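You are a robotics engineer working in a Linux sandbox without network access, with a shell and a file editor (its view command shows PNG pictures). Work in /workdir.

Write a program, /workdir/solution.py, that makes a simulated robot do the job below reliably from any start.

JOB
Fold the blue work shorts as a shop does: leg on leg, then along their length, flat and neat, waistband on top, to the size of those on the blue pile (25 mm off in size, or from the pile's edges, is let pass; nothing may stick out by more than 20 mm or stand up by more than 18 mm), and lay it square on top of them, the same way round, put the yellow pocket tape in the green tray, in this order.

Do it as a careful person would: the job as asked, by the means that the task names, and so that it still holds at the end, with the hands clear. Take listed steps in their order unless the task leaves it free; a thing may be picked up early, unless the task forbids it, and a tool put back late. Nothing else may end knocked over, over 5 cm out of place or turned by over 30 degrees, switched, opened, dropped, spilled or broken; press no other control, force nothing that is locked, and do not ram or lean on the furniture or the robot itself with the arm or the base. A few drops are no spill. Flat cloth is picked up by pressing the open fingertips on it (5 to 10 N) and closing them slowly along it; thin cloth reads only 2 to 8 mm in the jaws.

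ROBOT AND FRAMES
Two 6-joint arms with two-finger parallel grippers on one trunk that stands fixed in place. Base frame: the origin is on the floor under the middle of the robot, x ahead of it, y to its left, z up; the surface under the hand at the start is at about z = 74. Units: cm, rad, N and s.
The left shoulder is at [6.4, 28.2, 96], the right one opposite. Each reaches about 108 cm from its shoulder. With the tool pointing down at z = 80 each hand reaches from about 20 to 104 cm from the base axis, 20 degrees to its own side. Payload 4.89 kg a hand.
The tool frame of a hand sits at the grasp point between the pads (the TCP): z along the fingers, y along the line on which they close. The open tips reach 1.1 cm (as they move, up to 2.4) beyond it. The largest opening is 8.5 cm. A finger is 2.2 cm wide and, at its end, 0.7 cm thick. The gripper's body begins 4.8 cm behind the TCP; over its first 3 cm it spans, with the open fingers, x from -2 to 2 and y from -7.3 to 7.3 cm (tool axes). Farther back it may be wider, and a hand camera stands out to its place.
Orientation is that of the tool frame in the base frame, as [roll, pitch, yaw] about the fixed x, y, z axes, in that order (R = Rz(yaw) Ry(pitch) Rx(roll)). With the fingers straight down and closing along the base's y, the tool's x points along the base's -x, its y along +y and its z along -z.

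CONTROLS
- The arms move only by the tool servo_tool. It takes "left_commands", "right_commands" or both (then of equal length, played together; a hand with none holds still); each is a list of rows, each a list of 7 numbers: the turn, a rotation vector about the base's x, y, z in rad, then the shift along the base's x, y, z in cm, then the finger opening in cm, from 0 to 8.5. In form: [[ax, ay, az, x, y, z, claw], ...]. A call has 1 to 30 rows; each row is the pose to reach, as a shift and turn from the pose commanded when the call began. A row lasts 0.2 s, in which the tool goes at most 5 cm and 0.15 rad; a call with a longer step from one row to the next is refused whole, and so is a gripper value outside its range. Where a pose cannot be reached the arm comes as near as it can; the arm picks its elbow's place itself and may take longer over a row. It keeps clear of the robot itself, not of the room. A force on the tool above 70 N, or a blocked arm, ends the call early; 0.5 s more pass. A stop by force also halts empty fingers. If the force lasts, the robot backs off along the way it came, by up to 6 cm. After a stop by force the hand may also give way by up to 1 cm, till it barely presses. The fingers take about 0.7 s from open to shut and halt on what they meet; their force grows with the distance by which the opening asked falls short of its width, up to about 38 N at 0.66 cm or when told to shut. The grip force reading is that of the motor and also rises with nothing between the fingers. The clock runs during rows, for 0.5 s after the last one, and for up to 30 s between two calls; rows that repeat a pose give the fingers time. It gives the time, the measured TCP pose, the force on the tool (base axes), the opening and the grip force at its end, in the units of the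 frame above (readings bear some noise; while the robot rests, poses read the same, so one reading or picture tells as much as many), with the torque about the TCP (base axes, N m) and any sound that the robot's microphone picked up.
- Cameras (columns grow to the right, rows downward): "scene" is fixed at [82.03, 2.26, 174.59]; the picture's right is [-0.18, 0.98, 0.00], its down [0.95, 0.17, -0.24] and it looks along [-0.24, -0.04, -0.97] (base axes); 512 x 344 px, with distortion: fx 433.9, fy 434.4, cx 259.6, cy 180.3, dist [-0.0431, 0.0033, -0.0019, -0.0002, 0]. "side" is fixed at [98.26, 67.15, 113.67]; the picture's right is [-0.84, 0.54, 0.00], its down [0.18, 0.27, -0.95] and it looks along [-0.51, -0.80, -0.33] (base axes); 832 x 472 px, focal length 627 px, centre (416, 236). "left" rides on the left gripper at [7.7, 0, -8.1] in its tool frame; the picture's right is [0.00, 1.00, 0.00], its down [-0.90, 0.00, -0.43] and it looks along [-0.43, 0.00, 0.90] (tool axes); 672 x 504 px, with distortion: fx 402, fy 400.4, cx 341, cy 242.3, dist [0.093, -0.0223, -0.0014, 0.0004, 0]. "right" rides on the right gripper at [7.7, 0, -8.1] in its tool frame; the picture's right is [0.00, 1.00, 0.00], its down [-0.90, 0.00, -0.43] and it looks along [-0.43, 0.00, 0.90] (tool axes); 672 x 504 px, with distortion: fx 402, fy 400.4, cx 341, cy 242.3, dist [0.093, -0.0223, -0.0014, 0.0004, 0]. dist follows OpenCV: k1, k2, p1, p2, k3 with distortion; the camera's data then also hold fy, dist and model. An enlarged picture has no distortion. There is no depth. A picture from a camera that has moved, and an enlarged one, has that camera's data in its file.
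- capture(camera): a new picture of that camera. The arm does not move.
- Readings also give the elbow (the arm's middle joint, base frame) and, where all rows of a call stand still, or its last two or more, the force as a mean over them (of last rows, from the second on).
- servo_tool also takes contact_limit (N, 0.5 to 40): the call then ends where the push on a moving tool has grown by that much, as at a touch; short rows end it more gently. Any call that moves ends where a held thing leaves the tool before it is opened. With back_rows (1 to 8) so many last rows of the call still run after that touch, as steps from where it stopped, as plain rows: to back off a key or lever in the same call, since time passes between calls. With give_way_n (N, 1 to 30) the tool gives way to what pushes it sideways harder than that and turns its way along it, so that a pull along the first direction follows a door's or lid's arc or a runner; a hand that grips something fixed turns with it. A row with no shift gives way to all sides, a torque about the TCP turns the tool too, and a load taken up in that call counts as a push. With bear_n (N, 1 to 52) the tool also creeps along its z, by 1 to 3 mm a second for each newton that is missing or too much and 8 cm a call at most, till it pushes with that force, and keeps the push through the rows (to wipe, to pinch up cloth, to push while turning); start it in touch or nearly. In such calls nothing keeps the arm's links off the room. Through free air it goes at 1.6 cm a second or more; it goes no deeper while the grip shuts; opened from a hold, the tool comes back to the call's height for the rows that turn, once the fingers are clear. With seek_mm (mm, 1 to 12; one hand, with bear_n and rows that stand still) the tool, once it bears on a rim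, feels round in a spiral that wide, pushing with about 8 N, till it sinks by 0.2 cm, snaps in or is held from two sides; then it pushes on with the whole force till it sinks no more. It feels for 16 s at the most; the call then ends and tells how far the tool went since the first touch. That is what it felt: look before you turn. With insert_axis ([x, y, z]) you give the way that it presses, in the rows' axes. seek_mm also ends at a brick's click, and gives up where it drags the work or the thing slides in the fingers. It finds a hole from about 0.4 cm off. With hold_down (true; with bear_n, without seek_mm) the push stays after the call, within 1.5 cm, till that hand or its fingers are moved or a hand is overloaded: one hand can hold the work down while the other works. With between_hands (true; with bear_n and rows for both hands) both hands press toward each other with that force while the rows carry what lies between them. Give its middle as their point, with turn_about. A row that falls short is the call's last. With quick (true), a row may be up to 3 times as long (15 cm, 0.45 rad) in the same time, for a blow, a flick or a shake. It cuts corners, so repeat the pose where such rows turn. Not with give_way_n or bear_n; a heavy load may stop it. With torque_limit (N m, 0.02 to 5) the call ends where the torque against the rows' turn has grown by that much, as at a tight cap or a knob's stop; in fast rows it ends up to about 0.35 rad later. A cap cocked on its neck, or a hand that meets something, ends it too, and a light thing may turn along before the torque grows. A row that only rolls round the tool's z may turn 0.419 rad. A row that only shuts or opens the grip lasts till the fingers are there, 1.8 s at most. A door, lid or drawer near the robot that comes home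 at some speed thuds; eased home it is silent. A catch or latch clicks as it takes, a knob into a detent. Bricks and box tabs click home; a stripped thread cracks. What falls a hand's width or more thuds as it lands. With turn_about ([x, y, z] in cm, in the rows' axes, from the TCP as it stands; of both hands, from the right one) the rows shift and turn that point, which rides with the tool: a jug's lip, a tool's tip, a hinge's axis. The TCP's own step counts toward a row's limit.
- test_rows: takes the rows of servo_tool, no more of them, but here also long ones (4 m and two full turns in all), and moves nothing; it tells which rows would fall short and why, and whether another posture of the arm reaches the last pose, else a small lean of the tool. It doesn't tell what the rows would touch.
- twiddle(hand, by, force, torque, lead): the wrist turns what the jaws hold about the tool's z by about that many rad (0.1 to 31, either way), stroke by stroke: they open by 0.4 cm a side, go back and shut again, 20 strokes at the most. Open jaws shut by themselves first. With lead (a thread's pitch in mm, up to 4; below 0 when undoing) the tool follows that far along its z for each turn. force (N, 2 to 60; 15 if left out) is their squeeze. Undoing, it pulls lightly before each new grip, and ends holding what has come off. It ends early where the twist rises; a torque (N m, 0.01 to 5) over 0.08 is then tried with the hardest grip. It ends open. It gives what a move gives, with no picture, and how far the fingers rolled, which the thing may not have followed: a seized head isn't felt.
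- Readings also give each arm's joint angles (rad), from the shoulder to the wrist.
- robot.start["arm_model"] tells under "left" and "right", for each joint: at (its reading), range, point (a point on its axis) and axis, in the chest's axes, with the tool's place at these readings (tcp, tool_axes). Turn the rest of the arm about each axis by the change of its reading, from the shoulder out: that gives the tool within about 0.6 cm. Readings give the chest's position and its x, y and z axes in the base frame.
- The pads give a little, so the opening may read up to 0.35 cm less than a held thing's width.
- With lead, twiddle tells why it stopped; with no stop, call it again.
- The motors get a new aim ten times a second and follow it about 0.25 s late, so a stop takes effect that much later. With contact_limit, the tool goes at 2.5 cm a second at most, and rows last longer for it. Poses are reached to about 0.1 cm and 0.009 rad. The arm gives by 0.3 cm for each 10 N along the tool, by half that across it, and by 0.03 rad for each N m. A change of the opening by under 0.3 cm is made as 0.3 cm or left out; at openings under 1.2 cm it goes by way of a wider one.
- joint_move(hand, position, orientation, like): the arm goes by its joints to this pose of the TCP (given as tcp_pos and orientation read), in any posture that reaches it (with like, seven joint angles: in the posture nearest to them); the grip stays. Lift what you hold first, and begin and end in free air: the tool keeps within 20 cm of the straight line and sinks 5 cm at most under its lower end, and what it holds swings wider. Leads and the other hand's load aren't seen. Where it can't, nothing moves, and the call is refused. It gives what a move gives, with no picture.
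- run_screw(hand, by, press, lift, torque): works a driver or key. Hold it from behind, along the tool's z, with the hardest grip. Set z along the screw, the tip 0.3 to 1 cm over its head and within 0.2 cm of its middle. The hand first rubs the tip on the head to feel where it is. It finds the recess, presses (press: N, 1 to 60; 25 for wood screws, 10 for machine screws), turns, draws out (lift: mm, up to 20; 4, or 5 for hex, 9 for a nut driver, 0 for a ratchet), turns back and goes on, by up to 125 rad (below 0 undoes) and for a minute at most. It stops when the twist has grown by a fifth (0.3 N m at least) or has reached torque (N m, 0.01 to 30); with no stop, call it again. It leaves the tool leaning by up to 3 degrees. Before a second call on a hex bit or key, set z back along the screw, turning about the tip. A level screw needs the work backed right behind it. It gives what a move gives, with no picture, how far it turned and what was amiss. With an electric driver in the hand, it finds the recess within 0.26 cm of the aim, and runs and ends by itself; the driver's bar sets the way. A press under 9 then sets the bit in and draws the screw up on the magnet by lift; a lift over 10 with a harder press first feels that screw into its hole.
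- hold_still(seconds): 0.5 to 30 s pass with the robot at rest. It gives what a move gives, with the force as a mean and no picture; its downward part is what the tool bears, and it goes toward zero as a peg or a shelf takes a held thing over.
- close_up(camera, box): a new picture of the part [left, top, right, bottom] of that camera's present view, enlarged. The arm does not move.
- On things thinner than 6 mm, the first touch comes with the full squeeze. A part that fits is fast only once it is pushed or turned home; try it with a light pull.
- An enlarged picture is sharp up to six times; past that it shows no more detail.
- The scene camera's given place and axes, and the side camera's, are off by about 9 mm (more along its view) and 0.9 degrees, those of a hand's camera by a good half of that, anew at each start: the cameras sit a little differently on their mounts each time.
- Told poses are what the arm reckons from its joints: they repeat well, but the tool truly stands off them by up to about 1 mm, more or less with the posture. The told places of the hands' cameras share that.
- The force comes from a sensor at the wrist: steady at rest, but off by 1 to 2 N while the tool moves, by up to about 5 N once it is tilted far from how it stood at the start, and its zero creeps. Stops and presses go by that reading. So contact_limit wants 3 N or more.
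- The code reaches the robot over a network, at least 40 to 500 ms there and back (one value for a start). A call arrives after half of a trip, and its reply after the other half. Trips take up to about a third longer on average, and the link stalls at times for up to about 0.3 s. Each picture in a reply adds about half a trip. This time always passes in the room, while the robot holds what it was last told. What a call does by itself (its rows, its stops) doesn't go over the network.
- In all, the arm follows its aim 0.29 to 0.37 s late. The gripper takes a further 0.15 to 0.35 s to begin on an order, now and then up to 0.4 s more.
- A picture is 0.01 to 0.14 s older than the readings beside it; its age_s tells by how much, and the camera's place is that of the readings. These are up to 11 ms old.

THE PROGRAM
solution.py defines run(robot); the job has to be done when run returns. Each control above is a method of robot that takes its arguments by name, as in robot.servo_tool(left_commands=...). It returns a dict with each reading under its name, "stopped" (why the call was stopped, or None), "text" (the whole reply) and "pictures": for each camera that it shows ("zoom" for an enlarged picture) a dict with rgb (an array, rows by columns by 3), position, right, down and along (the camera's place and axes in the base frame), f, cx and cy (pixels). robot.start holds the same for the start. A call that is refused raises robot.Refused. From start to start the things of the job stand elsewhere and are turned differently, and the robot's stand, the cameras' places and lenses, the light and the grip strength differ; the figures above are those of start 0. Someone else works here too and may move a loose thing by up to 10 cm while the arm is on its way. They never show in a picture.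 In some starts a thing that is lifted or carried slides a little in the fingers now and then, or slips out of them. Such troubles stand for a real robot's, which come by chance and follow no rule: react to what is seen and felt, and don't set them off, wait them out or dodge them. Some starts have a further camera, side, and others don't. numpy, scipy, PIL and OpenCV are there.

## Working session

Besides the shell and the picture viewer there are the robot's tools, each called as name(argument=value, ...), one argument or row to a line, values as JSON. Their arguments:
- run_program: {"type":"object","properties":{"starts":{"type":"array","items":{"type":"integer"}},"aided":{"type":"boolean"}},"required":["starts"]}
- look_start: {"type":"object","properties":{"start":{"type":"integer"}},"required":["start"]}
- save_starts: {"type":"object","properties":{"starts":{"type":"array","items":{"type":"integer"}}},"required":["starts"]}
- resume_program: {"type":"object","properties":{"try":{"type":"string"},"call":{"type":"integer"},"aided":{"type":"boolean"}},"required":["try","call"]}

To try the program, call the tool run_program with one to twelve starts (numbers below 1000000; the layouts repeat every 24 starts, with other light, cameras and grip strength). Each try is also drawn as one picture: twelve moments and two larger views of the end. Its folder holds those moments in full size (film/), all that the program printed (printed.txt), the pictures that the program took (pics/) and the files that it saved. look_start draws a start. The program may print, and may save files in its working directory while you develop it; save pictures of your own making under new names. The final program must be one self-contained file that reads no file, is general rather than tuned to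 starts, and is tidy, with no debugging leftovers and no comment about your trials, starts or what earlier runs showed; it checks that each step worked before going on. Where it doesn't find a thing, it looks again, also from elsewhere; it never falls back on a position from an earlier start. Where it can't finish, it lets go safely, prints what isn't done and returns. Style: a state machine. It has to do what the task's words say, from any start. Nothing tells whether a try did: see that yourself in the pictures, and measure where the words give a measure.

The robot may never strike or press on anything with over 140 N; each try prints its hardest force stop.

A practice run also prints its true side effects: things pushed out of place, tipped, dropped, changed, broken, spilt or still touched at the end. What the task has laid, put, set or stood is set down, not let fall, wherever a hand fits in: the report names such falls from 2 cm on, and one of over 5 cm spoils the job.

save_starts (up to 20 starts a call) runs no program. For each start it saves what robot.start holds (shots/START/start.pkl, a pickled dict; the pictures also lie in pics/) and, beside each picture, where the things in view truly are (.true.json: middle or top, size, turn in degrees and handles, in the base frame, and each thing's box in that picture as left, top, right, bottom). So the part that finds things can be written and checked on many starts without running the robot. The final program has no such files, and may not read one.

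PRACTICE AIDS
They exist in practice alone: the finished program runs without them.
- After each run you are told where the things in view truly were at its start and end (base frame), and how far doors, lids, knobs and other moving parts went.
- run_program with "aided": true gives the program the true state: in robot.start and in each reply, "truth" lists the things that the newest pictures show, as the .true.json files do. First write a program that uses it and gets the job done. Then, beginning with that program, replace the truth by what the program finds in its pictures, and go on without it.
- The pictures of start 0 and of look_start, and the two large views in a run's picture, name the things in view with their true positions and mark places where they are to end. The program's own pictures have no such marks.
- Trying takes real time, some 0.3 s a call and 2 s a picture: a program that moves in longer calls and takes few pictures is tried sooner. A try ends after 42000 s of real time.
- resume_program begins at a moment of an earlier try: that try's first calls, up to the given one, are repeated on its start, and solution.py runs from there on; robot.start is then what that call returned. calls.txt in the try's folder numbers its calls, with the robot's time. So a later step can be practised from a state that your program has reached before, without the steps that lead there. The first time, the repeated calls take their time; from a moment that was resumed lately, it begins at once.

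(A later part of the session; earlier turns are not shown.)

```bash
cd /workdir/dev; cat e5.py; cat dbg.py; cat mock.py; cat six.sh; cat off.py
```

```text
# heap x -> W grip, theta, press, final tilt, KM opening
VARIANTS = {76.5: ('bis', 32, 'pos', 45, 4.5), 74.2: ('cross', 32, 'bear', 0, 4.5), 81.3: ('bis', 42, 'bear', 45, 4.5),
            78.3: ('cross', 20, 'pos', 25, 3.5), 79.1: ('bis', 32, 'bear', 55, 6.0), 60.2: ('cross', 42, 'pos', 45, 4.5)}
class E(Worker):
    def tag(s, t): s.spy.tag = t; log('==', t)
    def snap(s, *cams):
        for c in cams:
            try: s.body.capture(c)
            except s.spy.Refused: pass
    def own(s): return np.array(s.spy.shorts()['own_corners'], float)
    def see(s, pics): s.V = s.views(pics, 0.7); return s.find_shorts(pics)
    def two(s, pair, inset, slack, yaws=None):
        options = []
        for cs in (pair, pair[::-1]):
            got = {h: s.pinch_at(h, c[0] + inset * c[1], heading(c[1]), slack) for h, c in zip(HANDS, cs)}
            if all(got.values()):
                gap = s.body.gap({h: g.pose for h, g in got.items()})
                if gap > -3: options.append((sum(g.cost for g in got.values()) + 10 * max(2 - gap, 0) + 0.3 * abs(wrap(heading(cs[0][0] - cs[1][0]) - 90)), got))
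        return min(options, key=lambda o: o[0]) if options else None
    def firm_pinch(s, pinches, how, lift):
        b = s.body; poses = {h: p.pose for h, p in pinches.items()}; log('gap', b.gap(poses), {h: (p.cost, round(p.yaw)) for h, p in pinches.items()})
        m = s.travel({h: s.above(h, p, 11.0) for h, p in poses.items()})
        m.to({h: s.above(h, p, 2.5) for h, p in poses.items()}, step=4.3).to({h: s.above(h, p, 0.3 if how == 'bear' else 0.0) for h, p in poses.items()}, rows=2)
        s.run_move(m)
        if how == 'bear':
            m = b.move().to({h: Pose() for h in poses}, rows=3).to({h: Pose(grip=0.0) for h in poses}, rows=6).to({h: Pose() for h in poses}, rows=2); log(m.play(bear_n=7.0)); log(b.state['text'][:700])
        else: s.run_move(b.move().shift(poses, 0.2 * UP, grip=0.0, rows=5).shift(poses, 0.2 * UP, rows=4))
        s.snap('left', 'right'); s.note_twist(pinches)
        return s.lift(b.move(), lift, 2.5)
    def go(s):
        b = s.body; k = s.spy.shorts()['centre'][0]
        wgrip, theta, press, ftilt, kmopen = VARIANTS.get(round(k, 1), getattr(s.spy.r, 'variant', None) or VARIANTS[76.5]); theta, ftilt, kmopen = float(theta), float(ftilt), float(kmopen)
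        log(wgrip, theta, press, ftilt, kmopen); print(wgrip, theta, press, ftilt, kmopen)
        s.tag('survey'); s.find_shorts(s.survey_table()); log('pile', s.pile.origin, s.pile.yaw, 'tray', s.tray, 'tape', s.tape)
        s.tag('tape'); spot = s.parking_place(); yaw = s.table.yaw; log('spot', spot)
        s.take_tape('left', yaw)
        m = s.carry_tape('left', spot, yaw).to({'left': s.tape_pose('left', spot, yaw, s.TAPE_Z + 0.05)}, rows=2).wait(1)
        m.shift(['left'], 0.1 * UP, grip=7.0).wait(3); s.tape = spot
        s.tag('heap'); mask = s.find_shorts(s.look({'left': b.viewpoint('left', Grid.XY[s.shorts].mean(0) - (2, 0), 52.0), 'right': s.aside('right')}, m)[:1])
        tip, inw, _ = min(corners(mask, 5.0), key=lambda c: c[2] + 3 * c[0] @ s.table.inward)
        p = s.pinch_at('left', tip + 3.0 * inw, heading(inw), 45)
        s.tag('pinch1'); ok = s.pinch({'left': p}); log(tip, inw, 'ok', ok)
        F = s.plan_lay(56.0, 48.0, 38.0); log('lay2', F.origin, F.yaw)
        m = b.move().to({'left': s.held_at('left', at(p.pose.pos, 107.6), p.yaw)}, step=6.0)
        m.to({'left': s.held_at('left', at(F.place((16.0, 22.0)), TABLE_Z + 61.8), p.yaw)}, step=6.0).wait(2)
        s.tag('tail'); end = F.place((16.0, -25.0))
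        m.to({'left': s.held_at('left', at(end, TABLE_Z + 24.6), F.yaw)}, step=5.0)
        pic, = s.look({'right': b.viewpoint('right', F.place((16.0, 10.0)), 48.0)}, m)
        mask = s.find_shorts([pic]); line = Grid.outline(mask); line = line[(line - end) @ F.b > 8.0]
        tip = line[np.argmax(np.linalg.norm(line - end, axis=1))]; inw = inward_at(mask, tip)
        for depth in (3.0, 5.0):
            p = s.pinch_at('right', tip + depth * inw, heading(inw), 45)
            s.tag('pinch2'); ok = s.pinch({'right': p}); log(tip, inw, 'ok', ok); log(b.state['text'][:900])
            if ok: break
        s.twist = {'left': -90.0, 'right': p.yaw - F.yaw - 90.0}
        for attempt in range(4):
            s.tag('stretch2'); H = 39.8 if not attempt else 46.0
            s.run_move(b.move().to(s.pair(s.abreast(F, s.farthest(F, 68.0, H, H + 5.0) - 22.0, min(s.span(), 56.0), H), 25.0), step=6.0))
            span = s.tighten(70.0); log('span', span)
            s.tag('lay2'); m = s.let_go(s.lay(F, span - 1.5, H), HANDS); held = [m.end(h).tip[:2] for h in HANDS]
            mask = s.see(s.look_over(F.place((14.0, 0.0)), m)); r = find_waist(s.V, mask); log('waist', r[0], r[2:])
            if r[0] > 1.2: break
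            own = s.own(); cs = corners(mask, 3.0); ws = [min(cs, key=lambda c: dist(c[0], w[:2])) for w in own[2:]]; log('ws', ws)
            if max(dist(c[0], w[:2]) for c, w in zip(ws, own[2:])) < 3.5 and dist(ws[0][0], ws[1][0]) > 19:
                ws.sort(key=lambda c: -c[0][1]); r = (1, (*ws, Frame((ws[0][0] + ws[1][0]) / 2, heading(ws[0][0] - ws[1][0]) - 90.0))); log('W by truth'); break
            if attempt == 3: return
            options = []
            for i, c in enumerate(cs):
                for d in cs[:i]:
                    if all(min(dist(e[0], q) for q in held) < 7 for e in (c, d)) or dist(c[0], d[0]) < 25: continue
                    o = s.two([c, d], 3.0, 30)
                    if o: options.append((dist(c[0], d[0]) - 0.08 * (c[2] + d[2]) - 0.05 * o[0], o[1], c, d))
            o = max(options, key=lambda o: o[0]); s.tag('pinchX'); log(o[0], o[2:], 'ok', s.pinch(o[1], ease=1.0))
        left, right, W = r[1]; log('W', left, right)
        if wgrip == 'bis': got = {h: s.pinch_at(h, c[0] + 3.0 * c[1], heading(c[1]), 30) for h, c in zip(HANDS, (left, right))}
        else: got = {h: s.pinch_at(h, c[0] - 3.2 * W.a + 2.2 * s.arm[h].side * W.b, W.yaw + 90.0, 30) for h, c in zip(HANDS, (left, right))}
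        s.tag('pinchW'); log('ok', s.pinch(got, ease=1.3), s.twist)
        F, cost = s.best_frame(np.arange(-10.0, 31.0, 5.0), [(patch((-33, 1), (-22, 22)), 200.0), (patch((-45, -33), (-22, 22)), 6.0)], patch((-70, 1), (-25, 25), 14),
                               [('left', (0, -16), 101), ('right', (0, 16), 103), ('right', (-26, 0), 92)], lambda o, yaw: 0.1 * abs(yaw - 10) + 0.15 * np.maximum(80 - o[:, 0], 0))
        log('lay3', F.origin, F.yaw, cost)
        s.tag('stretchW'); path, run = s.longest_drape(s.abreast(F, 0.0, min(s.span(), 28.0), 0.7), F.yaw, 46.0, 64.0); log('run', run)
        m = s.lift(b.move(), 9.0); s.run_move(s.carry(m, path[0], 6.0)); span = s.tighten(40.0); log('span', span); s.snap('side')
        s.tag('lay3'); path, run = s.longest_drape(s.abreast(F, 0.0, span - 0.8, 0.7), F.yaw, 46.0, run)
        m = s.let_go(s.follow(b.move(), path), HANDS); mask = s.see(s.look_over(F.place((-22.0, 0.0)), m, 56.0)); s.snap('side')
        guess = Frame(F.place((2.5, 0.0)), F.yaw); seats = [find_seat(v, mask, guess) for v in s.V]; log('seats', [q and (q[0].origin, q[0].yaw, q[1:]) for q in seats]); seats = [q for q in seats if q]
        r = find_waist(s.V, mask); log('waist', r[0], r[2:], r[1] and r[1][2].origin)
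        S = Frame(np.mean([q[0].origin for q in seats], 0), np.mean([q[0].yaw for q in seats])) if seats else guess
        rise = np.mean([q[1] for q in seats]) if seats else RISE; rise = rise if 25 < rise < 30 else RISE
        cb = S.local(r[1][2].origin)[1] if r[0] > 1.1 else S.local(guess.origin)[1] / 2; log('rise', rise, 'cb', cb)
        s.tag('pinchCK'); got = s.pinch_pair({'left': S.place((-2.6, cb)), 'right': S.place((2.4 - rise, 0.0))}, S.yaw)
        m = s.firm_pinch(got, press, 8.0); span = s.span() + 0.3; log('span', span, s.twist)
        K = np.array([-2.6 - span, 2.0]); down = direction(90.0 + theta); shape = along_outline(HALF_SHORTS, 3.0)
        D, cost = s.best_frame(np.arange(-5.0, 51.0, 5.0), [(patch((-32, -22), (0, 29), 6), 300.0), (shape, 60.0)], np.vstack([shape + k * down for k in (0, 8, 16)]),
                               [('right', K, 99), ('left', (0, 0), 100), ('right', (-27, 25), 94)], lambda o, yaw: 0.15 * max(theta - 12 - yaw, 0) + 0.02 * abs(yaw))
        log('lay4', D.origin, D.yaw, cost); ends = {'right': at(D.place(K), TABLE_Z + 1.0), 'left': at(D.place((-2.6, 2.0)), TABLE_Z + 1.0)}
        path, run = s.longest_drape(ends, D.yaw + 90.0 - theta, 34.0, 38.0 if ftilt == 55 else 50.0); log('run', run, 'gaps', [round(b.gap(p)) for p in path])
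        s.tag('hangCK'); s.run_move(s.carry(s.lift(m, 14.0), path[0], 5.0).wait(1)); s.snap('side', 'scene')
        s.tag('lay4'); m = s.let_go(s.follow(b.move(), path[1:]), HANDS, 4.0); mask = s.see(s.look_over(D.place((-23.0, 14.0)), m, 52.0)); s.snap('side')
        for _ in range(2):
            aa = np.arange(-26.0, -3.9, 2.0); bb = [10.0 - edge_along(mask, D.place((a, 10.0)), -D.b, 16.0) for a in aa]; slope, off = np.polyfit(aa, bb, 1); log('side', np.array(bb))
            D = Frame(D.place((0.0, off)), D.yaw - np.degrees(np.arctan(slope)))
        ee = [edge_along(mask, D.place((-10.0, v)), D.a, 18.0) - 10.0 for v in (2, 3, 4, 5, 8, 12, 16)]; D = Frame(D.place((np.clip(np.median(ee[:3]), -2, 2), 0.0)), D.yaw)
        width = 10.0 + edge_along(mask, D.place((-27.6, 10.0)), D.b, 25.0); log('doubled', D.origin, D.yaw, 'waist edge', np.array(ee), 'width', width)
        s.tag('pinchKM'); b0, b1 = 2.8, width - 2.8
        got = s.pinch_pair({'left': D.place((-27.6, b0)), 'right': D.place((-27.6, b1))}, D.yaw + 90.0, height=0.3, opening=kmopen)
        m = s.firm_pinch(got, press, 8.0); span = s.span(); P = s.pile; log('span', span, s.twist)
        ends = {'left': at(P.place((2.0, b0)), PILE_TOP + 1.3), 'right': at(P.place((2.0, b0 + span)), PILE_TOP + 1.3)}
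        path = []; way = at(P.a, 0.0); most = {h: next(r for r in np.arange(29.0, 0.0, -1.0) if s.held_at(h, ends[h] + r * way + 26.0 * UP, P.yaw + 90.0 + s.twist[h])) for h in HANDS}
        for u in np.linspace(1.0, 0.0, 11):
            tips = {h: ends[h] + min(29.0 * u, most[h] - 4.0 * (1.0 - u)) * way + (25.5 * u + 1.0) * UP for h in HANDS}
            line = tips['left'] - tips['right']; tips['right'] = tips['right'] - at(P.b, 0.0) * (span - np.sqrt(max(span ** 2 - (line @ way) ** 2, 1.0)))
            path.append(s.pair(tips, ftilt * (1.0 - u), P.yaw))
        path.append(s.pair(ends, ftilt, P.yaw)); log('most', most, 'gaps', [round(b.gap(p)) for p in path])
        s.tag('hangKM'); s.lift(m, 22.0, 4.0); s.run_move(s.carry(m, path[0], 4.0).wait(2)); s.snap('side', 'scene')
        s.tag('onpile'); s.run_move(s.follow(b.move(), path[1:])); s.snap('side', 'left', 'right')
        def release(hands):
            m = b.move().to({h: Pose(b.pos(h) + 0.05 * UP, None, 2.6 if ftilt > 30 else 4.0) for h in hands}, rows=2).wait(3)
            return m.to({h: Pose(m.end(h).pos - 5.0 * m.end(h).rot[:, 2]) for h in hands}, step=2.5)
        s.tag('release'); hands = HANDS
        if most['left'] < 24:
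            s.look({'right': b.viewpoint('right', P.place((15.0, 15.0)), 40.0)}, release(['right'])); s.snap('side'); hands = ['left']
            C = P.local(s.spy.shorts()['neck'][:2]); log('C', C)
            p = s.pinch_at('right', P.place(C + (-2.6, 4.0)), P.yaw, 15, height=3.4)
            if p and C[0] < 25.5:
                s.tag('pull'); log('gap', b.gap({'left': b.aim['left'], 'right': p.pose}), 'ok', s.pinch({'right': p}, lift=1.5))
                goal = s.arm['right'].leaning(at(P.place((24.6, 4.0)), PILE_TOP + 1.3), b.rot('right'))
                b.move().to({'right': goal._replace(pos=goal.pos + 0.7 * UP)}, step=1.0).play(contact_limit=4.0); m = b.move(); s.let_go(m, ['right'], 4.0)
                s.run_move(s.travel({'right': b.viewpoint('right', P.place((15.0, 15.0)), 40.0)}, m))
        m = release(hands)
        s.look({'right': b.viewpoint('right', P.place((13.0, 15.0)), 44.0), 'left': gaze(at(P.place((-6.0, -34.0)), TABLE_Z + 22.0), at(P.place((12.0, 10.0)), PILE_TOP))}, m); s.snap('side', 'scene')
        print('end', s.spy.shorts(), 'pile', P.origin, P.yaw); log(s.spy.truth)
        s.tag('pat'); m = s.travel({'left': s.aside('left')})
        for v in (4.0, 23.0):
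            pose = s.held_at('right', at(P.place((1.5, v)), PILE_TOP + 1.3), P.yaw + 90.0)._replace(grip=0.0)
            s.run_move(s.travel({'right': s.above('right', pose, 6.0)}, m).to({'right': pose}, step=2.0).wait(2)); m = b.move()
        s.look({'right': b.viewpoint('right', P.place((13.0, 15.0)), 44.0)}); s.snap('side'); print('patted', s.spy.shorts())
def gaze(eye, target):
    sight = unit(target - eye); y = unit(np.cross(UP, sight)); z = turn(y, 15.5) @ sight
    rot = np.column_stack([np.cross(y, z), y, z]); return Pose(eye - rot @ Body.CAMERA, rot, WIDE)
def run(robot):
    spy = Spy(robot); e = E(spy); e.spy = spy
    try: e.go()
    except Exception: log(traceback.format_exc()); print(traceback.format_exc()[-600:]); e.snap('scene', 'side', 'left', 'right')

import time, pickle, traceback
np.set_printoptions(precision=1, suppress=True, linewidth=220)
T0 = time.time()
LOG = open('log.txt', 'w')
def log(*a): print(*a, file=LOG, flush=True)
def r1(v): return np.round(np.array(v, float), 1).tolist()
class Spy:
    """dev only: logs every call"""
    def __init__(s, robot):
        s.r = robot; s.start = robot.start; s.Refused = robot.Refused; s.n = 0; s.last = robot.start; s.truth = robot.start.get('truth'); s.tag = ''; s.known = None
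    def shorts(s):
        for t in s.truth or []:
            if 'own_corners' in t: s.known = t
        return s.known
    def __getattr__(s, name):
        def call(**kw):
            r = getattr(s.r, name)(**kw); s.n += 1
            s.truth = r.get('truth', s.truth)
            if name == 'capture':
                p = dict(r['pictures'][kw['camera']]); l = s.last
                p['state'] = {k: v for k, v in l.items() if k.startswith(('left_', 'right_'))}; p['truth'] = s.truth; p['camera'] = kw['camera']; p['tag'] = s.tag
                p['rgb'] = cv2.imencode('.png', p['rgb'])[1]
                pickle.dump(p, open('cap%03d.pkl' % s.n, 'wb'))
                log('  #%d capture %s %s' % (s.n, kw['camera'], s.tag))
            elif 'left_tcp_pos' in r:
                s.last = r
                n = len(kw.get('left_commands', kw.get('right_commands', [])))
                log('  #%d rows %d wall %.0f t %.1f' % (s.n, n, time.time() - T0, r['time']), (r['stopped'] or '')[:70],
                    *['%s %s F%s o%.2f' % (h[0].upper(), np.array(r[h + '_tcp_pos']), np.array(r[h + '_wrist_force']), r[h + '_opening']) for h in HANDS if h + '_commands' in kw])
                for line in r['text'].split('\n'):
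                    if any(w in line for w in ('out of reach', 'short by', 'sound', 'heard', 'slip', 'left the')): log('     !', line[:220])
                t = s.shorts()
                if t: log('       own', t['own_corners'], 'neck', t['neck'], 'top', t['top_z'], 'open', t['lies_open'])
            return r
        return call
"""kinematic robot + crude one-layer cloth, to catch bugs offline"""
import sys,os,pickle,json,importlib.util,copy
sys.path.insert(0,'/workdir/dev')
import numpy as np, cv2
from scipy.spatial import Delaunay
from scipy.spatial.transform import Rotation
import core as C
from t2 import truth as shot_truth
HALF=[(0,18.8),(4,19),(27,27.2),(46.5,29.7),(46.5,5.5),(28.7,0)]
PILES={0:(84.8,-33.2,6.5),1:(87.7,-42.8,-9.5),2:(94.4,-22.3,16.4),4:(86,-24,0),14:(92,-23,-10),16:(86,-39,5),18:(85,-24,-5),20:(90,-25,5)}
class Refused(Exception): pass
class Cloth:
    def __init__(s,centre,rng):
        poly=np.array(HALF+[(a,-b) for a,b in HALF[-2::-1]],np.float32)
        rim=C.along_outline(poly,3.6); g=np.array([(a,b) for a in np.arange(3,54,3.5) for b in np.arange(-31.5,32,3.5) if cv2.pointPolygonTest(poly,(float(a),float(b)),True)>2])
        s.uv=np.vstack([rim,g]); T=Delaunay(s.uv).simplices
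        s.T=np.array([t for t in T if cv2.pointPolygonTest(poly,tuple(map(float,s.uv[t].mean(0))),True)>0.2])
        E=np.unique(np.sort(np.vstack([s.T[:,[0,1]],s.T[:,[1,2]],s.T[:,[0,2]]]),1),axis=0); s.E=E
        n=len(s.uv); s.L=np.linalg.norm(s.uv[E[:,0]]-s.uv[E[:,1]],axis=1)
        from scipy.sparse import coo_matrix, csgraph
        d=np.linalg.norm(s.uv[:,None]-s.uv,axis=2); mid=(s.uv[:,None]+s.uv)/2
        ok=(d<11)&~((mid[...,0]>29)&(s.uv[:,None,1]*s.uv[None,:,1]<0)); s.geo=csgraph.shortest_path(np.where(ok,d,0))
        s.B=np.argwhere(np.triu(ok&(d>5.5)&(d<7.6))); s.LB=d[s.B[:,0],s.B[:,1]]
        mk=lambda E:coo_matrix((np.r_[np.ones(len(E)),-np.ones(len(E))],(np.r_[E[:,0],E[:,1]],np.r_[np.arange(len(E)),np.arange(len(E))])),(n,len(E))).tocsr()
        s.M=mk(E); s.MB=mk(s.B); s.MT=s.M.T.tocsr(); s.MBT=s.MB.T.tocsr()
        s.own=[np.argmin(np.linalg.norm(s.uv-p,axis=1)) for p in ((46.5,30),(46.5,-30),(0,-18.8),(0,18.8),(0,0))]
        D=Delaunay(s.uv); s.lines=[]
        for q in (np.linspace((4,-18.5),(4,18.5),20),np.linspace((4,0),(28.3,0),14)):
            k=D.find_simplex(q); w=np.einsum('nij,nj->ni',D.transform[k,:2],q-D.transform[k,2]); s.lines.append((D.simplices[k],np.c_[w,1-w.sum(1)]))
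        x=s.uv.copy(); z=np.zeros(n)
        for nrm,off in (((0.35,-0.94),16),((-0.9,-0.43),-16),((0.1,1.0),21),((1,-0.2),44)):
            nrm=C.unit(nrm); dd=x@nrm-off; x=x-2*np.maximum(dd,0)[:,None]*nrm
        x=(x-(x.min(0)+x.max(0))/2)@C.turn(C.UP,180+rng.uniform(-30,30))[:2,:2].T+centre
        s.x=np.c_[x,np.full(n,74.3)]; s.v=np.zeros((n,3)); s.pins={}; s.awake=0
    def step(s,floor,pins,dt=0.0125):
        s.v[:,2]-=981*dt; s.v*=0.985; p=s.x+s.v*dt; fl=floor(s.x); touch=(p[:,2]<fl)&(s.x[:,2]>fl-4)
        p[touch,:2]=s.x[touch,:2]
        for it in range(8):
            d=s.MT@p; l=np.sqrt((d*d).sum(1))+1e-9; p-=s.M@(d*(0.27*(l-s.L)/l)[:,None])
            if it%4==0: d=s.MBT@p; l=np.sqrt((d*d).sum(1))+1e-9; p-=s.MB@(d*(0.006*(l-s.LB)/l)[:,None])
            for i,q in pins:
                p[i]=q; 
                if it%4==3:
                    d=p-q; l=np.sqrt((d*d).sum(1))+1e-9; p-=d*(np.maximum(l-s.geo[i],0)/l)[:,None]
            p[touch,2]=np.maximum(p[touch,2],fl[touch])
        d=p[touch,:2]-s.x[touch,:2]; l=np.linalg.norm(d,axis=1,keepdims=True)+1e-9; p[touch,:2]=s.x[touch,:2]+d*np.maximum(l-0.06,0)/l
        s.v=(p-s.x)/dt; s.v[touch]*=0.3; s.x=p
class Mock:
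    Refused=Refused
    def __init__(s,n,variant=None,slips=()):
        s.variant=variant; s.start=st=pickle.load(open(f'/workdir/shots/{n}/start.pkl','rb')); th=shot_truth(n); s.t=0; s.slips=list(slips); s.calls=0
        tr=th.get('green tray',{'centre':[42.1,-15.2],'yaw':-135}); s.tray=C.Frame(tr['centre'][:2],tr['yaw']+90)
        p=th.get('pile'); c=(*p['centre'][:2],p['yaw']+90) if p else PILES[n]; s.pile=C.Frame(C.Frame(c[:2],c[2]).place(-C.PILE_SIZE/2),c[2])
        s.tape=np.array(th['yellow pocket tape']['centre']); s.cloth=Cloth(np.array(th['blue work shorts']['centre'][:2]),np.random.default_rng(n))
        s.table=s.tray.place([(-8.5,24.5),(53,24.5),(53,-85.5),(-8.5,-85.5)])
        s.floor=np.where(C.Grid.fill(s.pile.place(C.PILE_OUTLINE)),77.5,np.where(C.Grid.fill(s.table),74.3,0.0))
        s.arm={h:C.Arm(st,h) for h in C.HANDS}; s.P={h:np.array(st[h+'_tcp_pos']) for h in C.HANDS}
        s.R={h:Rotation.from_euler('xyz',st[h+'_orientation']).as_matrix() for h in C.HANDS}; s.G={h:8.5 for h in C.HANDS}; s.held={}; s.cam=copy.deepcopy(st['pictures']); s.warn=[]
        st['truth']=s.truth(); s.film=[]
    def truth(s):
        x=s.cloth.x; o=np.round(x[s.cloth.own],1).tolist()
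        return [dict(name='blue work shorts',centre=[0,0,0],own_corners=o[:4],neck=o[4],top_z=round(x[:,2].max(),1),lies_open=0)]
    def reply(s,stopped=None):
        r=dict(time=s.t,stopped=stopped,text='',truth=s.truth(),pictures={})
        for h in C.HANDS:
            k=s.held.get(h); r.update({h+'_tcp_pos':s.P[h].tolist(),h+'_orientation':Rotation.from_matrix(s.R[h]).as_euler('xyz').tolist(),h+'_wrist_force':[0,0,0],h+'_finger_force':0,
               h+'_opening':s.G[h] if k is None else 4.8 if k=='tape' else 0.48*k[1]})
        return r
    def hold_still(s,seconds): s.t+=seconds+0.5; return s.reply()
    def servo_tool(s,quick=False,contact_limit=None,bear_n=None,**kw):
        s.calls+=1; rows={h:np.array(kw[h+'_commands']) for h in C.HANDS if h+'_commands' in kw}; base={h:(s.P[h].copy(),s.R[h].copy()) for h in rows}; n=len(next(iter(rows.values()))); s.t+=1.1
        for r in rows.values():
            d=np.diff(np.vstack([np.zeros(7),r]),axis=0); k=3 if quick else 1
            if len(r)!=n or n>30 or np.linalg.norm(d[:,3:6],axis=1).max()>5*k or np.linalg.norm(d[:,:3],axis=1).max()>0.15*k+0.01 or r[:,6].min()<0 or r[:,6].max()>8.5 or np.isnan(r).any(): raise Refused(str(d))
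        for i in range(n):
            old={h:s.P[h]+1.8*s.R[h][:,2] for h in C.HANDS}; dt=0.2
            for h,r in rows.items():
                p=base[h][0]+r[i,3:6]; R=Rotation.from_rotvec(r[i,:3]).as_matrix()@base[h][1]
                if contact_limit: dt=max(dt,C.dist(p,s.P[h])/2.5)
                if not s.arm[h].reaches(p,R,0.0): s.warn.append(f'call {s.calls} row {i} {h} unreachable {p.round(0)}')
                ax=s.arm[h].wrist(p,R)[2]
                if ax@R[:,0]>0.98: s.warn.append(f'call {s.calls} row {i} {h} joint6')
                low=min((p+R@q)[2] for q in ([0,7.3,-4.8],[0,-7.3,-4.8],[10,0,-8.1]))
                if low<75: s.warn.append(f'call {s.calls} row {i} {h} body low {low:.1f}')
                s.P[h],s.R[h],s.G[h]=p,R,r[i,6]; tip=p+1.8*R[:,2]
                if h in s.held and s.G[h]>(5.2 if s.held[h]=='tape' else 1.5):
                    if s.held[h]=='tape': s.tape[2]=75.4
                    del s.held[h]
                elif h not in s.held and s.G[h]<4.6 and C.dist(s.tape[:2],p[:2])<1.5 and p[2]<78: s.held[h]='tape'
                elif h not in s.held and s.G[h]<0.1:
                    d=np.linalg.norm(s.cloth.x-tip,axis=1); idx=[]
                    for j in np.argsort(d):
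                        if d[j]<2.8 and all(s.cloth.geo[j,q]>9 for q in idx): idx.append(j)
                    if idx: s.held[h]=(idx,len(idx))
                if s.held.get(h)=='tape': s.tape=p-[0,0,1.1]
            a,b=(s.arm[h].spheres(s.P[h],s.R[h]) for h in C.HANDS); gap=(np.linalg.norm(a[:,None,:3]-b[:,:3],axis=2)-a[:,None,3]-b[:,3]).min()
            if gap<-3.5: s.warn.append(f'call {s.calls} row {i} gap {gap:.1f}')
            hc=[h for h in s.held if s.held[h]!='tape']; s.cloth.awake=6 if hc else s.cloth.awake-1; s.t+=dt
            if s.cloth.awake>0:
                for u in np.arange(1,17)/16:
                    s.cloth.step(lambda x:C.Grid.read(s.floor,x[:,:2]),[(j,old[h]+u*(s.P[h]+1.8*s.R[h][:,2]-old[h])) for h in hc for j in s.held[h][0]])
            if s.slips and s.t>s.slips[0] and s.held:
                s.slips.pop(0); h=list(s.held)[-1]
                if s.held.pop(h)=='tape': s.tape[2]=75.4
                for _ in range(80): s.cloth.step(lambda x:C.Grid.read(s.floor,x[:,:2]),[(j,s.P[k]) for k in s.held if s.held[k]!='tape' for j in s.held[k][0]])
                return s.reply('a held thing left the tool')
            if len(hc)==2:
                over=C.dist(s.P['left'],s.P['right'])-min(s.cloth.geo[a,b] for a in s.held['left'][0] for b in s.held['right'][0])
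                if contact_limit and over>-1: return s.reply('the force on the tool changed by as much as was asked')
                if over>2.5: s.warn.append(f'call {s.calls} row {i} overstretch {over:.1f}')
        return s.reply()
    def capture(s,camera):
        if camera not in s.cam: raise Refused('no such camera')
        s.calls+=1; s.t+=0.35; p=dict(s.cam[camera])
        if camera in C.HANDS:
            R=s.R[camera]; p.update(position=s.P[camera]+R@[7.7,0,-8.1],right=R@[0,1,0],down=R@C.unit([-.9,0,-.43]),along=R@C.unit([-.43,0,.9]))
        im=np.zeros_like(p['rgb'])+np.uint8([95,95,100])
        def fill(pts,col):
            px,d=C.project(p,pts)
            if d.min()>3 and np.abs(px).max()<1500: cv2.fillPoly(im,[np.int32(px*8)],col,shift=3)
        flat=lambda q,z:np.c_[q,np.full(len(q),z)]
        for a in np.arange(-8.5,53,6.15):
            for b in np.arange(-85.5,24,5.5): fill(flat(s.tray.place([(a,b),(a+6.15,b),(a+6.15,b+5.5),(a,b+5.5)]),74),(205,192,180))
        fill(flat(s.pile.place(C.along_outline(C.PILE_OUTLINE,3)),76.8),(70,76,92)); fill(flat(s.tray.place([(-4.2,-7),(4.2,-7),(4.2,7),(-4.2,7)]),76),(30,110,45))
        ring=np.array([C.direction(a) for a in range(0,360,30)]); fill(flat(s.tape[:2]+2.5*ring,s.tape[2]+1.2),(215,160,20)); fill(flat(s.tape[:2]+1.3*ring,s.tape[2]+1.2),(35,35,38))
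        for t in s.cloth.T[np.argsort(s.cloth.x[s.cloth.T,2].mean(1))]: fill(s.cloth.x[t],(70,76,92))
        for idx,w in s.cloth.lines:
            px,d=C.project(p,(s.cloth.x[idx]*w[...,None]).sum(1))
            if d.min()>3 and np.abs(px).max()<1500: cv2.polylines(im,[np.int32(px*8)],False,(52,57,70),2,cv2.LINE_AA,3)
        p['rgb']=im; r=s.reply(); r['pictures']={camera:p}
        if camera in C.HANDS: s.film.append(im[::-1,::-1,::-1])
        return r
if __name__=='__main__':
    from mont import mont
    for n in map(int,sys.argv[1].split(',')):
        d=f'/tmp/mock/{n}'; os.makedirs(d,exist_ok=True); os.chdir(d); os.system('rm -f *')
        spec=importlib.util.spec_from_file_location('sol','/workdir/solution.py'); sol=importlib.util.module_from_spec(spec); spec.loader.exec_module(sol)
        m=Mock(n,tuple(sys.argv[2].split(',')) if len(sys.argv)>2 and sys.argv[2]!='-' else None,[float(x) for x in sys.argv[3].split(',')] if len(sys.argv)>3 else ()); sol.run(m)
        print('start',n,'t %.0f'%m.t,'warnings',len(m.warn),m.warn[::max(1,len(m.warn)//5)][:6])
        if m.film: cv2.imwrite('film.png',mont([np.ascontiguousarray(f) for f in m.film[4:]],5,340))
cd /workdir/dev; cat core.py skills.py dbg.py e5.py > ../solution.py
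for a in "3 bis,32,pos,45,4.5" "15 cross,32,bear,0,4.5" "13 bis,42,bear,45,4.5" "12 cross,20,pos,25,3.5" "17 bis,32,bear,55,6" "21 cross,42,pos,45,4.5"; do python3 mock.py $a 2>&1 | grep -v "^end\|^patted" | cut -c1-400; grep "^gap\|^lay\|^run\|^most\|^C \|^doub" /tmp/mock/${a%% *}/log.txt | sed 's/np.float64//g' | cut -c1-170; done
import sys,pickle,glob,re; sys.path.insert(0,'/workdir/dev')
from core import *
from mont import mont
np.set_printoptions(precision=1,suppress=True,linewidth=220)
S0=pickle.load(open('/workdir/shots/3/start.pkl','rb'))
ARM={h:Arm(S0,h) for h in HANDS}
def cap(f):
    p=pickle.load(open(f,'rb')); p['rgb']=cv2.imdecode(p['rgb'],1); s=p['state']
    p['hidden']=robot_mask(p,p['camera'],{h:(ARM[h],np.array(s[h+'_tcp_pos']),Rotation.from_euler('xyz',s[h+'_orientation']).as_matrix(),s[h+'_opening']) for h in HANDS})
    return p
def caps(run): return sorted(glob.glob(f'/workdir/runs/{run}/**/cap*.pkl',recursive=True))
def show(img):
    "grid image -> robot's view (x up, y left), BGR"
    if img.ndim==2: img=np.dstack([img.astype(np.uint8)*255]*3)
    return np.ascontiguousarray(img.transpose(1,0,2)[::-1,::-1,::-1])
def poly(img,pts,col,closed=True,w=1): cv2.polylines(img,[Grid.cells(pts).reshape(-1,1,2)],closed,col,w)
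def dot(img,p,col,r=4): cv2.circle(img,tuple(int(v) for v in Grid.cells(np.asarray(p)[:2])),r,col,-1)
def ortho_of(ps,z=74.7,box=(35,125,-55,65),scale=1,own=True):
    img=np.zeros(Grid.SHAPE+(3,),np.uint8)
    for p in ps:
        v=TopView(p,z); img[v.seen]=v.rgb[v.seen]
    img=(255*(img/255.)**0.7).astype(np.uint8)
    if own:
        for t in ps[-1]['truth'] or []:
            if 'own_corners' in t:
                for k,c in enumerate(t['own_corners']+[t['neck']]): dot(img,c,[(255,0,0),(255,0,0),(0,255,0),(0,255,0),(255,255,0)][k],3)
    (c0,r0),(c1,r1)=Grid.cells((box[0],box[2])),Grid.cells((box[1],box[3]))
    return show(img[r0:r1,c0:c1])
def groups(run):
    G=[]
    for f in caps(run):
        p=cap(f); p['n']=int(f[-7:-4])
        if G and G[-1][-1]['tag']==p['tag'] and G[-1][-1]['n']==p['n']-1: G[-1].append(p)
        else: G.append([p])
    return G
def raw(p):
    im=(255*(p['rgb']/255.)**0.7).astype(np.uint8)[...,::-1]
    return np.ascontiguousarray(im[::-1,::-1] if p['camera'] in HANDS and np.array(p['down'])[2]>0.3 else im)
def zoom(p,c,half=22,z=75.0,px=18,gain=2.0,ticks=True):
    "top view around c, x up / y left, ticks each 10 cm"
    hx,hy=(half,half) if np.isscalar(half) else half
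    X,Y=np.meshgrid(c[0]+hx-np.arange(int(2*hx*px))/px,c[1]+hy-np.arange(int(2*hy*px))/px,indexing='ij')
    ps=p if isinstance(p,list) else [p]; out=np.zeros(X.shape+(3,),np.uint8)
    for q in ps:
        pix,d=project(q,np.dstack([X,Y,np.full(X.shape,z)]))
        ok=cv2.remap(np.uint8(~q['hidden']),pix,None,cv2.INTER_NEAREST).astype(bool)&(d>1)
        if len(ps)==1: ok[:]=True
        out[ok]=cv2.remap(q['rgb'],pix,None,cv2.INTER_CUBIC)[ok]
    im=np.ascontiguousarray((255*(1-np.exp(-gain*out/255.)) /(1-np.exp(-gain))).astype(np.uint8)[...,::-1])
    if ticks:
        for x in range(0,140,10):
            for y in range(-80,80,10):
                u,v=int((c[1]+hy-y)*px),int((c[0]+hx-x)*px); cv2.drawMarker(im,(u,v),(0,0,255),0,5)
                if 0<v<im.shape[0] and 0<=u<10*px: cv2.putText(im,str(x),(2,v),0,0.4,(0,0,255),1)
                if 0<u<im.shape[1] and 0<=v<10*px: cv2.putText(im,str(y),(u,10),0,0.4,(0,0,255),1)
    for t in ps[-1]['truth'] or []:
        if 'own_corners' in t:
            for k,q in enumerate(t['own_corners']+[t['neck']]): cv2.circle(im,(int((c[1]+hy-q[1])*px),int((c[0]+hx-q[0])*px)),4,[(0,0,255),(0,128,255),(0,255,0),(0,160,0),(0,255,255)][k],-1)
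    return im
```

```bash
cd /workdir; ls runs runs/009_start17; cat runs/009_start17/printed.txt | cut -c1-900; grep -n "==" runs/009_start17/log.txt | tr '\n' ' '; cat dev/r3.py; cat dev/mont.py; cat dev/t2.py
```

```text
runs:
002_start1
004_start3
005_start15
005_start3
005_start9
006_start0
006_start1
006_start11
006_start17
006_start2
006_start22
006_start23
006_start5
006_start6
006_start7
006_start8
006_start9
007_start12
007_start13
007_start15
007_start16
007_start19
007_start3
008_start13
008_start15
008_start3
009_start12
009_start13
009_start15
009_start17
009_start21
009_start3

runs/009_start17:
calls.txt
cap002.pkl
cap003.pkl
cap005.pkl
cap006.pkl
cap008.pkl
cap013.pkl
cap014.pkl
cap018.pkl
cap023.pkl
cap024.pkl
cap028.pkl
cap031.pkl
cap032.pkl
cap033.pkl
cap036.pkl
cap037.pkl
cap039.pkl
cap040.pkl
cap043.pkl
cap044.pkl
cap045.pkl
cap048.pkl
cap049.pkl
cap052.pkl
cap053.pkl
cap055.pkl
cap056.pkl
cap057.pkl
cap059.pkl
cap060.pkl
cap061.pkl
cap062.pkl
cap066.pkl
cap067.pkl
film
film.png
log.txt
pics
printed.txt
solution.py
bis 32.0 bear 55.0 6.0
end {'name': 'blue work shorts', 'centre': [74.6, -24.8, 78.6], 'corners': [[60.6, -14.9, 78.5], [66.2, -41.0, 79.9], [93.3, -26.5, 77.8], [90.8, -11.7, 78.0]], 'top_z': 81.4, 'own_corners': [[81.3, -38.6, 78.2], [71.0, -38.8, 78.3], [90.4, -27.9, 80.6], [93.0, -26.5, 77.0]], 'lies_open': 0.31, 'neck': [90.4, -12.5, 80.8]} pile [ 60.8 -13.7] 9.211458397567554
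patted {'name': 'blue work shorts', 'centre': [74.6, -24.8, 78.5], 'corners': [[60.5, -14.8, 78.1], [66.2, -41.0, 79.5], [93.3, -26.5, 77.8], [90.8, -11.7, 78.0]], 'top_z': 81.3, 'own_corners': [[81.3, -38.6, 78.2], [71.0, -38.8, 78.3], [90.4, -27.9, 80.6], [93.0, -26.5, 77.0]], 'lies_open': 0.31, 'neck': [90.4, -12.5, 80.8]}
2:== survey 12:== tape 23:== heap 28:== pinch1 33:== tail 39:== pinch2 63:== stretch2 69:== lay2 76:== pinchW 81:== stretchW 89:== lay3 100:== pinchCK 132:== hangCK 137:== lay4 148:== pinchKM 179:== hangKM 186:== onpile 192:== release 200:== pat from off import *
ims=[]
for r,n in (('009',3),('009',15),('009',12),('009',13),('009',17),('009',21),('007',3),('007',13)):
    G=groups(f'{r}_start{n}'); p=[q for q in G if q[0]['tag']=='tail'][0][0]
    t=[t for t in p['truth'] if 'own_corners' in t][0]; c=np.array(t['own_corners'][2][:2])+(-3,2)
    im=zoom(p,c,(17,20),z=75.5,px=13,gain=2.5)
    L=open(f'/workdir/runs/{r}_start{n}/log.txt').read().split('== pinch2')[1]; m=re.search(r'R \[ *([-\d.]+) +([-\d.]+)',L); x,y=float(m[1]),float(m[2])
    cv2.drawMarker(im,(int((c[1]+20-y)*13),int((c[0]+17-x)*13)),(255,0,255),cv2.MARKER_TILTED_CROSS,14,2); cv2.putText(im,f'{r} {n}',(300,430),0,1,(0,0,0),2)
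    ims.append(im)
cv2.imwrite('m1.png',mont(ims,4,500))
import sys,cv2,numpy as np
def mont(ims,cols,w=None,labels=None):
    out=[]
    H=max(int(i.shape[0]*(w or i.shape[1])/i.shape[1]) for i in ims); W=w or max(i.shape[1] for i in ims)
    for k,i in enumerate(ims):
        if w: i=cv2.resize(i,(w,int(i.shape[0]*w/i.shape[1])),interpolation=cv2.INTER_AREA)
        c=np.zeros((H,W,3),np.uint8); c[:i.shape[0],:i.shape[1]]=i if i.ndim==3 else i[...,None]
        if labels: cv2.putText(c,str(labels[k]),(4,16),0,0.55,(0,0,255),2)
        out.append(c)
    while len(out)%cols: out.append(np.zeros((H,W,3),np.uint8))
    return np.vstack([np.hstack(out[r:r+cols]) for r in range(0,len(out),cols)])
if __name__=='__main__':
    o,cols,w=sys.argv[1],int(sys.argv[2]),int(sys.argv[3])
    fs=sys.argv[4:]
    cv2.imwrite(o,mont([cv2.imread(f) for f in fs],cols,w,['/'.join(f.split('/')[-3:]).replace('pics/','').replace('.png','')[-28:] for f in fs]))
from off import *
import json,time
def truth(n):
    th={}
    for cam in ('scene','side','left','right'):
        try:
            for t in json.load(open(f'/workdir/shots/{n}/pics/000_{cam}.true.json'))['things']:
                if t['name'].startswith('folded'):
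                    if t['centre'][2]>76: th['pile']=t
                elif 'centre' in t: th[t['name']]=t
        except FileNotFoundError: pass
    return th
if __name__=='__main__':
  ims=[]
  for n in (0,1,2,5,6,7,8,9,11,17,22,23):
    P=[cap(f) for f in caps(f'006_start{n}')]; P=[p for p in P if p['camera']!='scene']
    th=truth(n)
    for p in P:
        for t in p['truth'] or []:
            if 'centre' in t and not t['name'].startswith('folded'): th.setdefault(t['name'],t)
    t0=time.time(); V=[TopView(p) for p in P]; T=Table(V)
    tp=[find_tape(p,T) for p in P]; tr=[find_tray(p,T) for p in P]
    print(n,'t %.1f'%(time.time()-t0),'yaw %.1f'%T.yaw,'near %.1f'%((T.middle-T.half[0]*T.inward)@T.inward),'half',T.half,'left %.1f'%(T.middle@T.across+T.half[1]),
      '| tape err',[ (r[0]-th['yellow pocket tape']['centre'][:2], round(wrap(r[1]-th['yellow pocket tape']['yaw']))) for r in tp if r] if 'yellow pocket tape' in th else tp,
      '| tray',[(r[0]-th['green tray']['centre'][:2],round(r[1])) for r in tr if r] if 'green tray' in th else '?')
    V=[TopView(p,76,T.mask) for p in P]
    c,seen=fuse(V,'cloth'); img=np.zeros(Grid.SHAPE+(3,),np.uint8)
    for v in V: img[v.seen]=v.rgb[v.seen]
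    img=np.ascontiguousarray(img); poly(img,Grid.outline(T.mask),(255,0,0))
    for b in Grid.blobs(Grid.morph(c&(T.clearance(Grid.XY)>-1),cv2.MORPH_OPEN,0.5),50): poly(img,Grid.outline(b),(0,255,0))
    ims.append(show(img))
  cv2.imwrite('/workdir/dev/m1.png',mont(ims,4,470))
```

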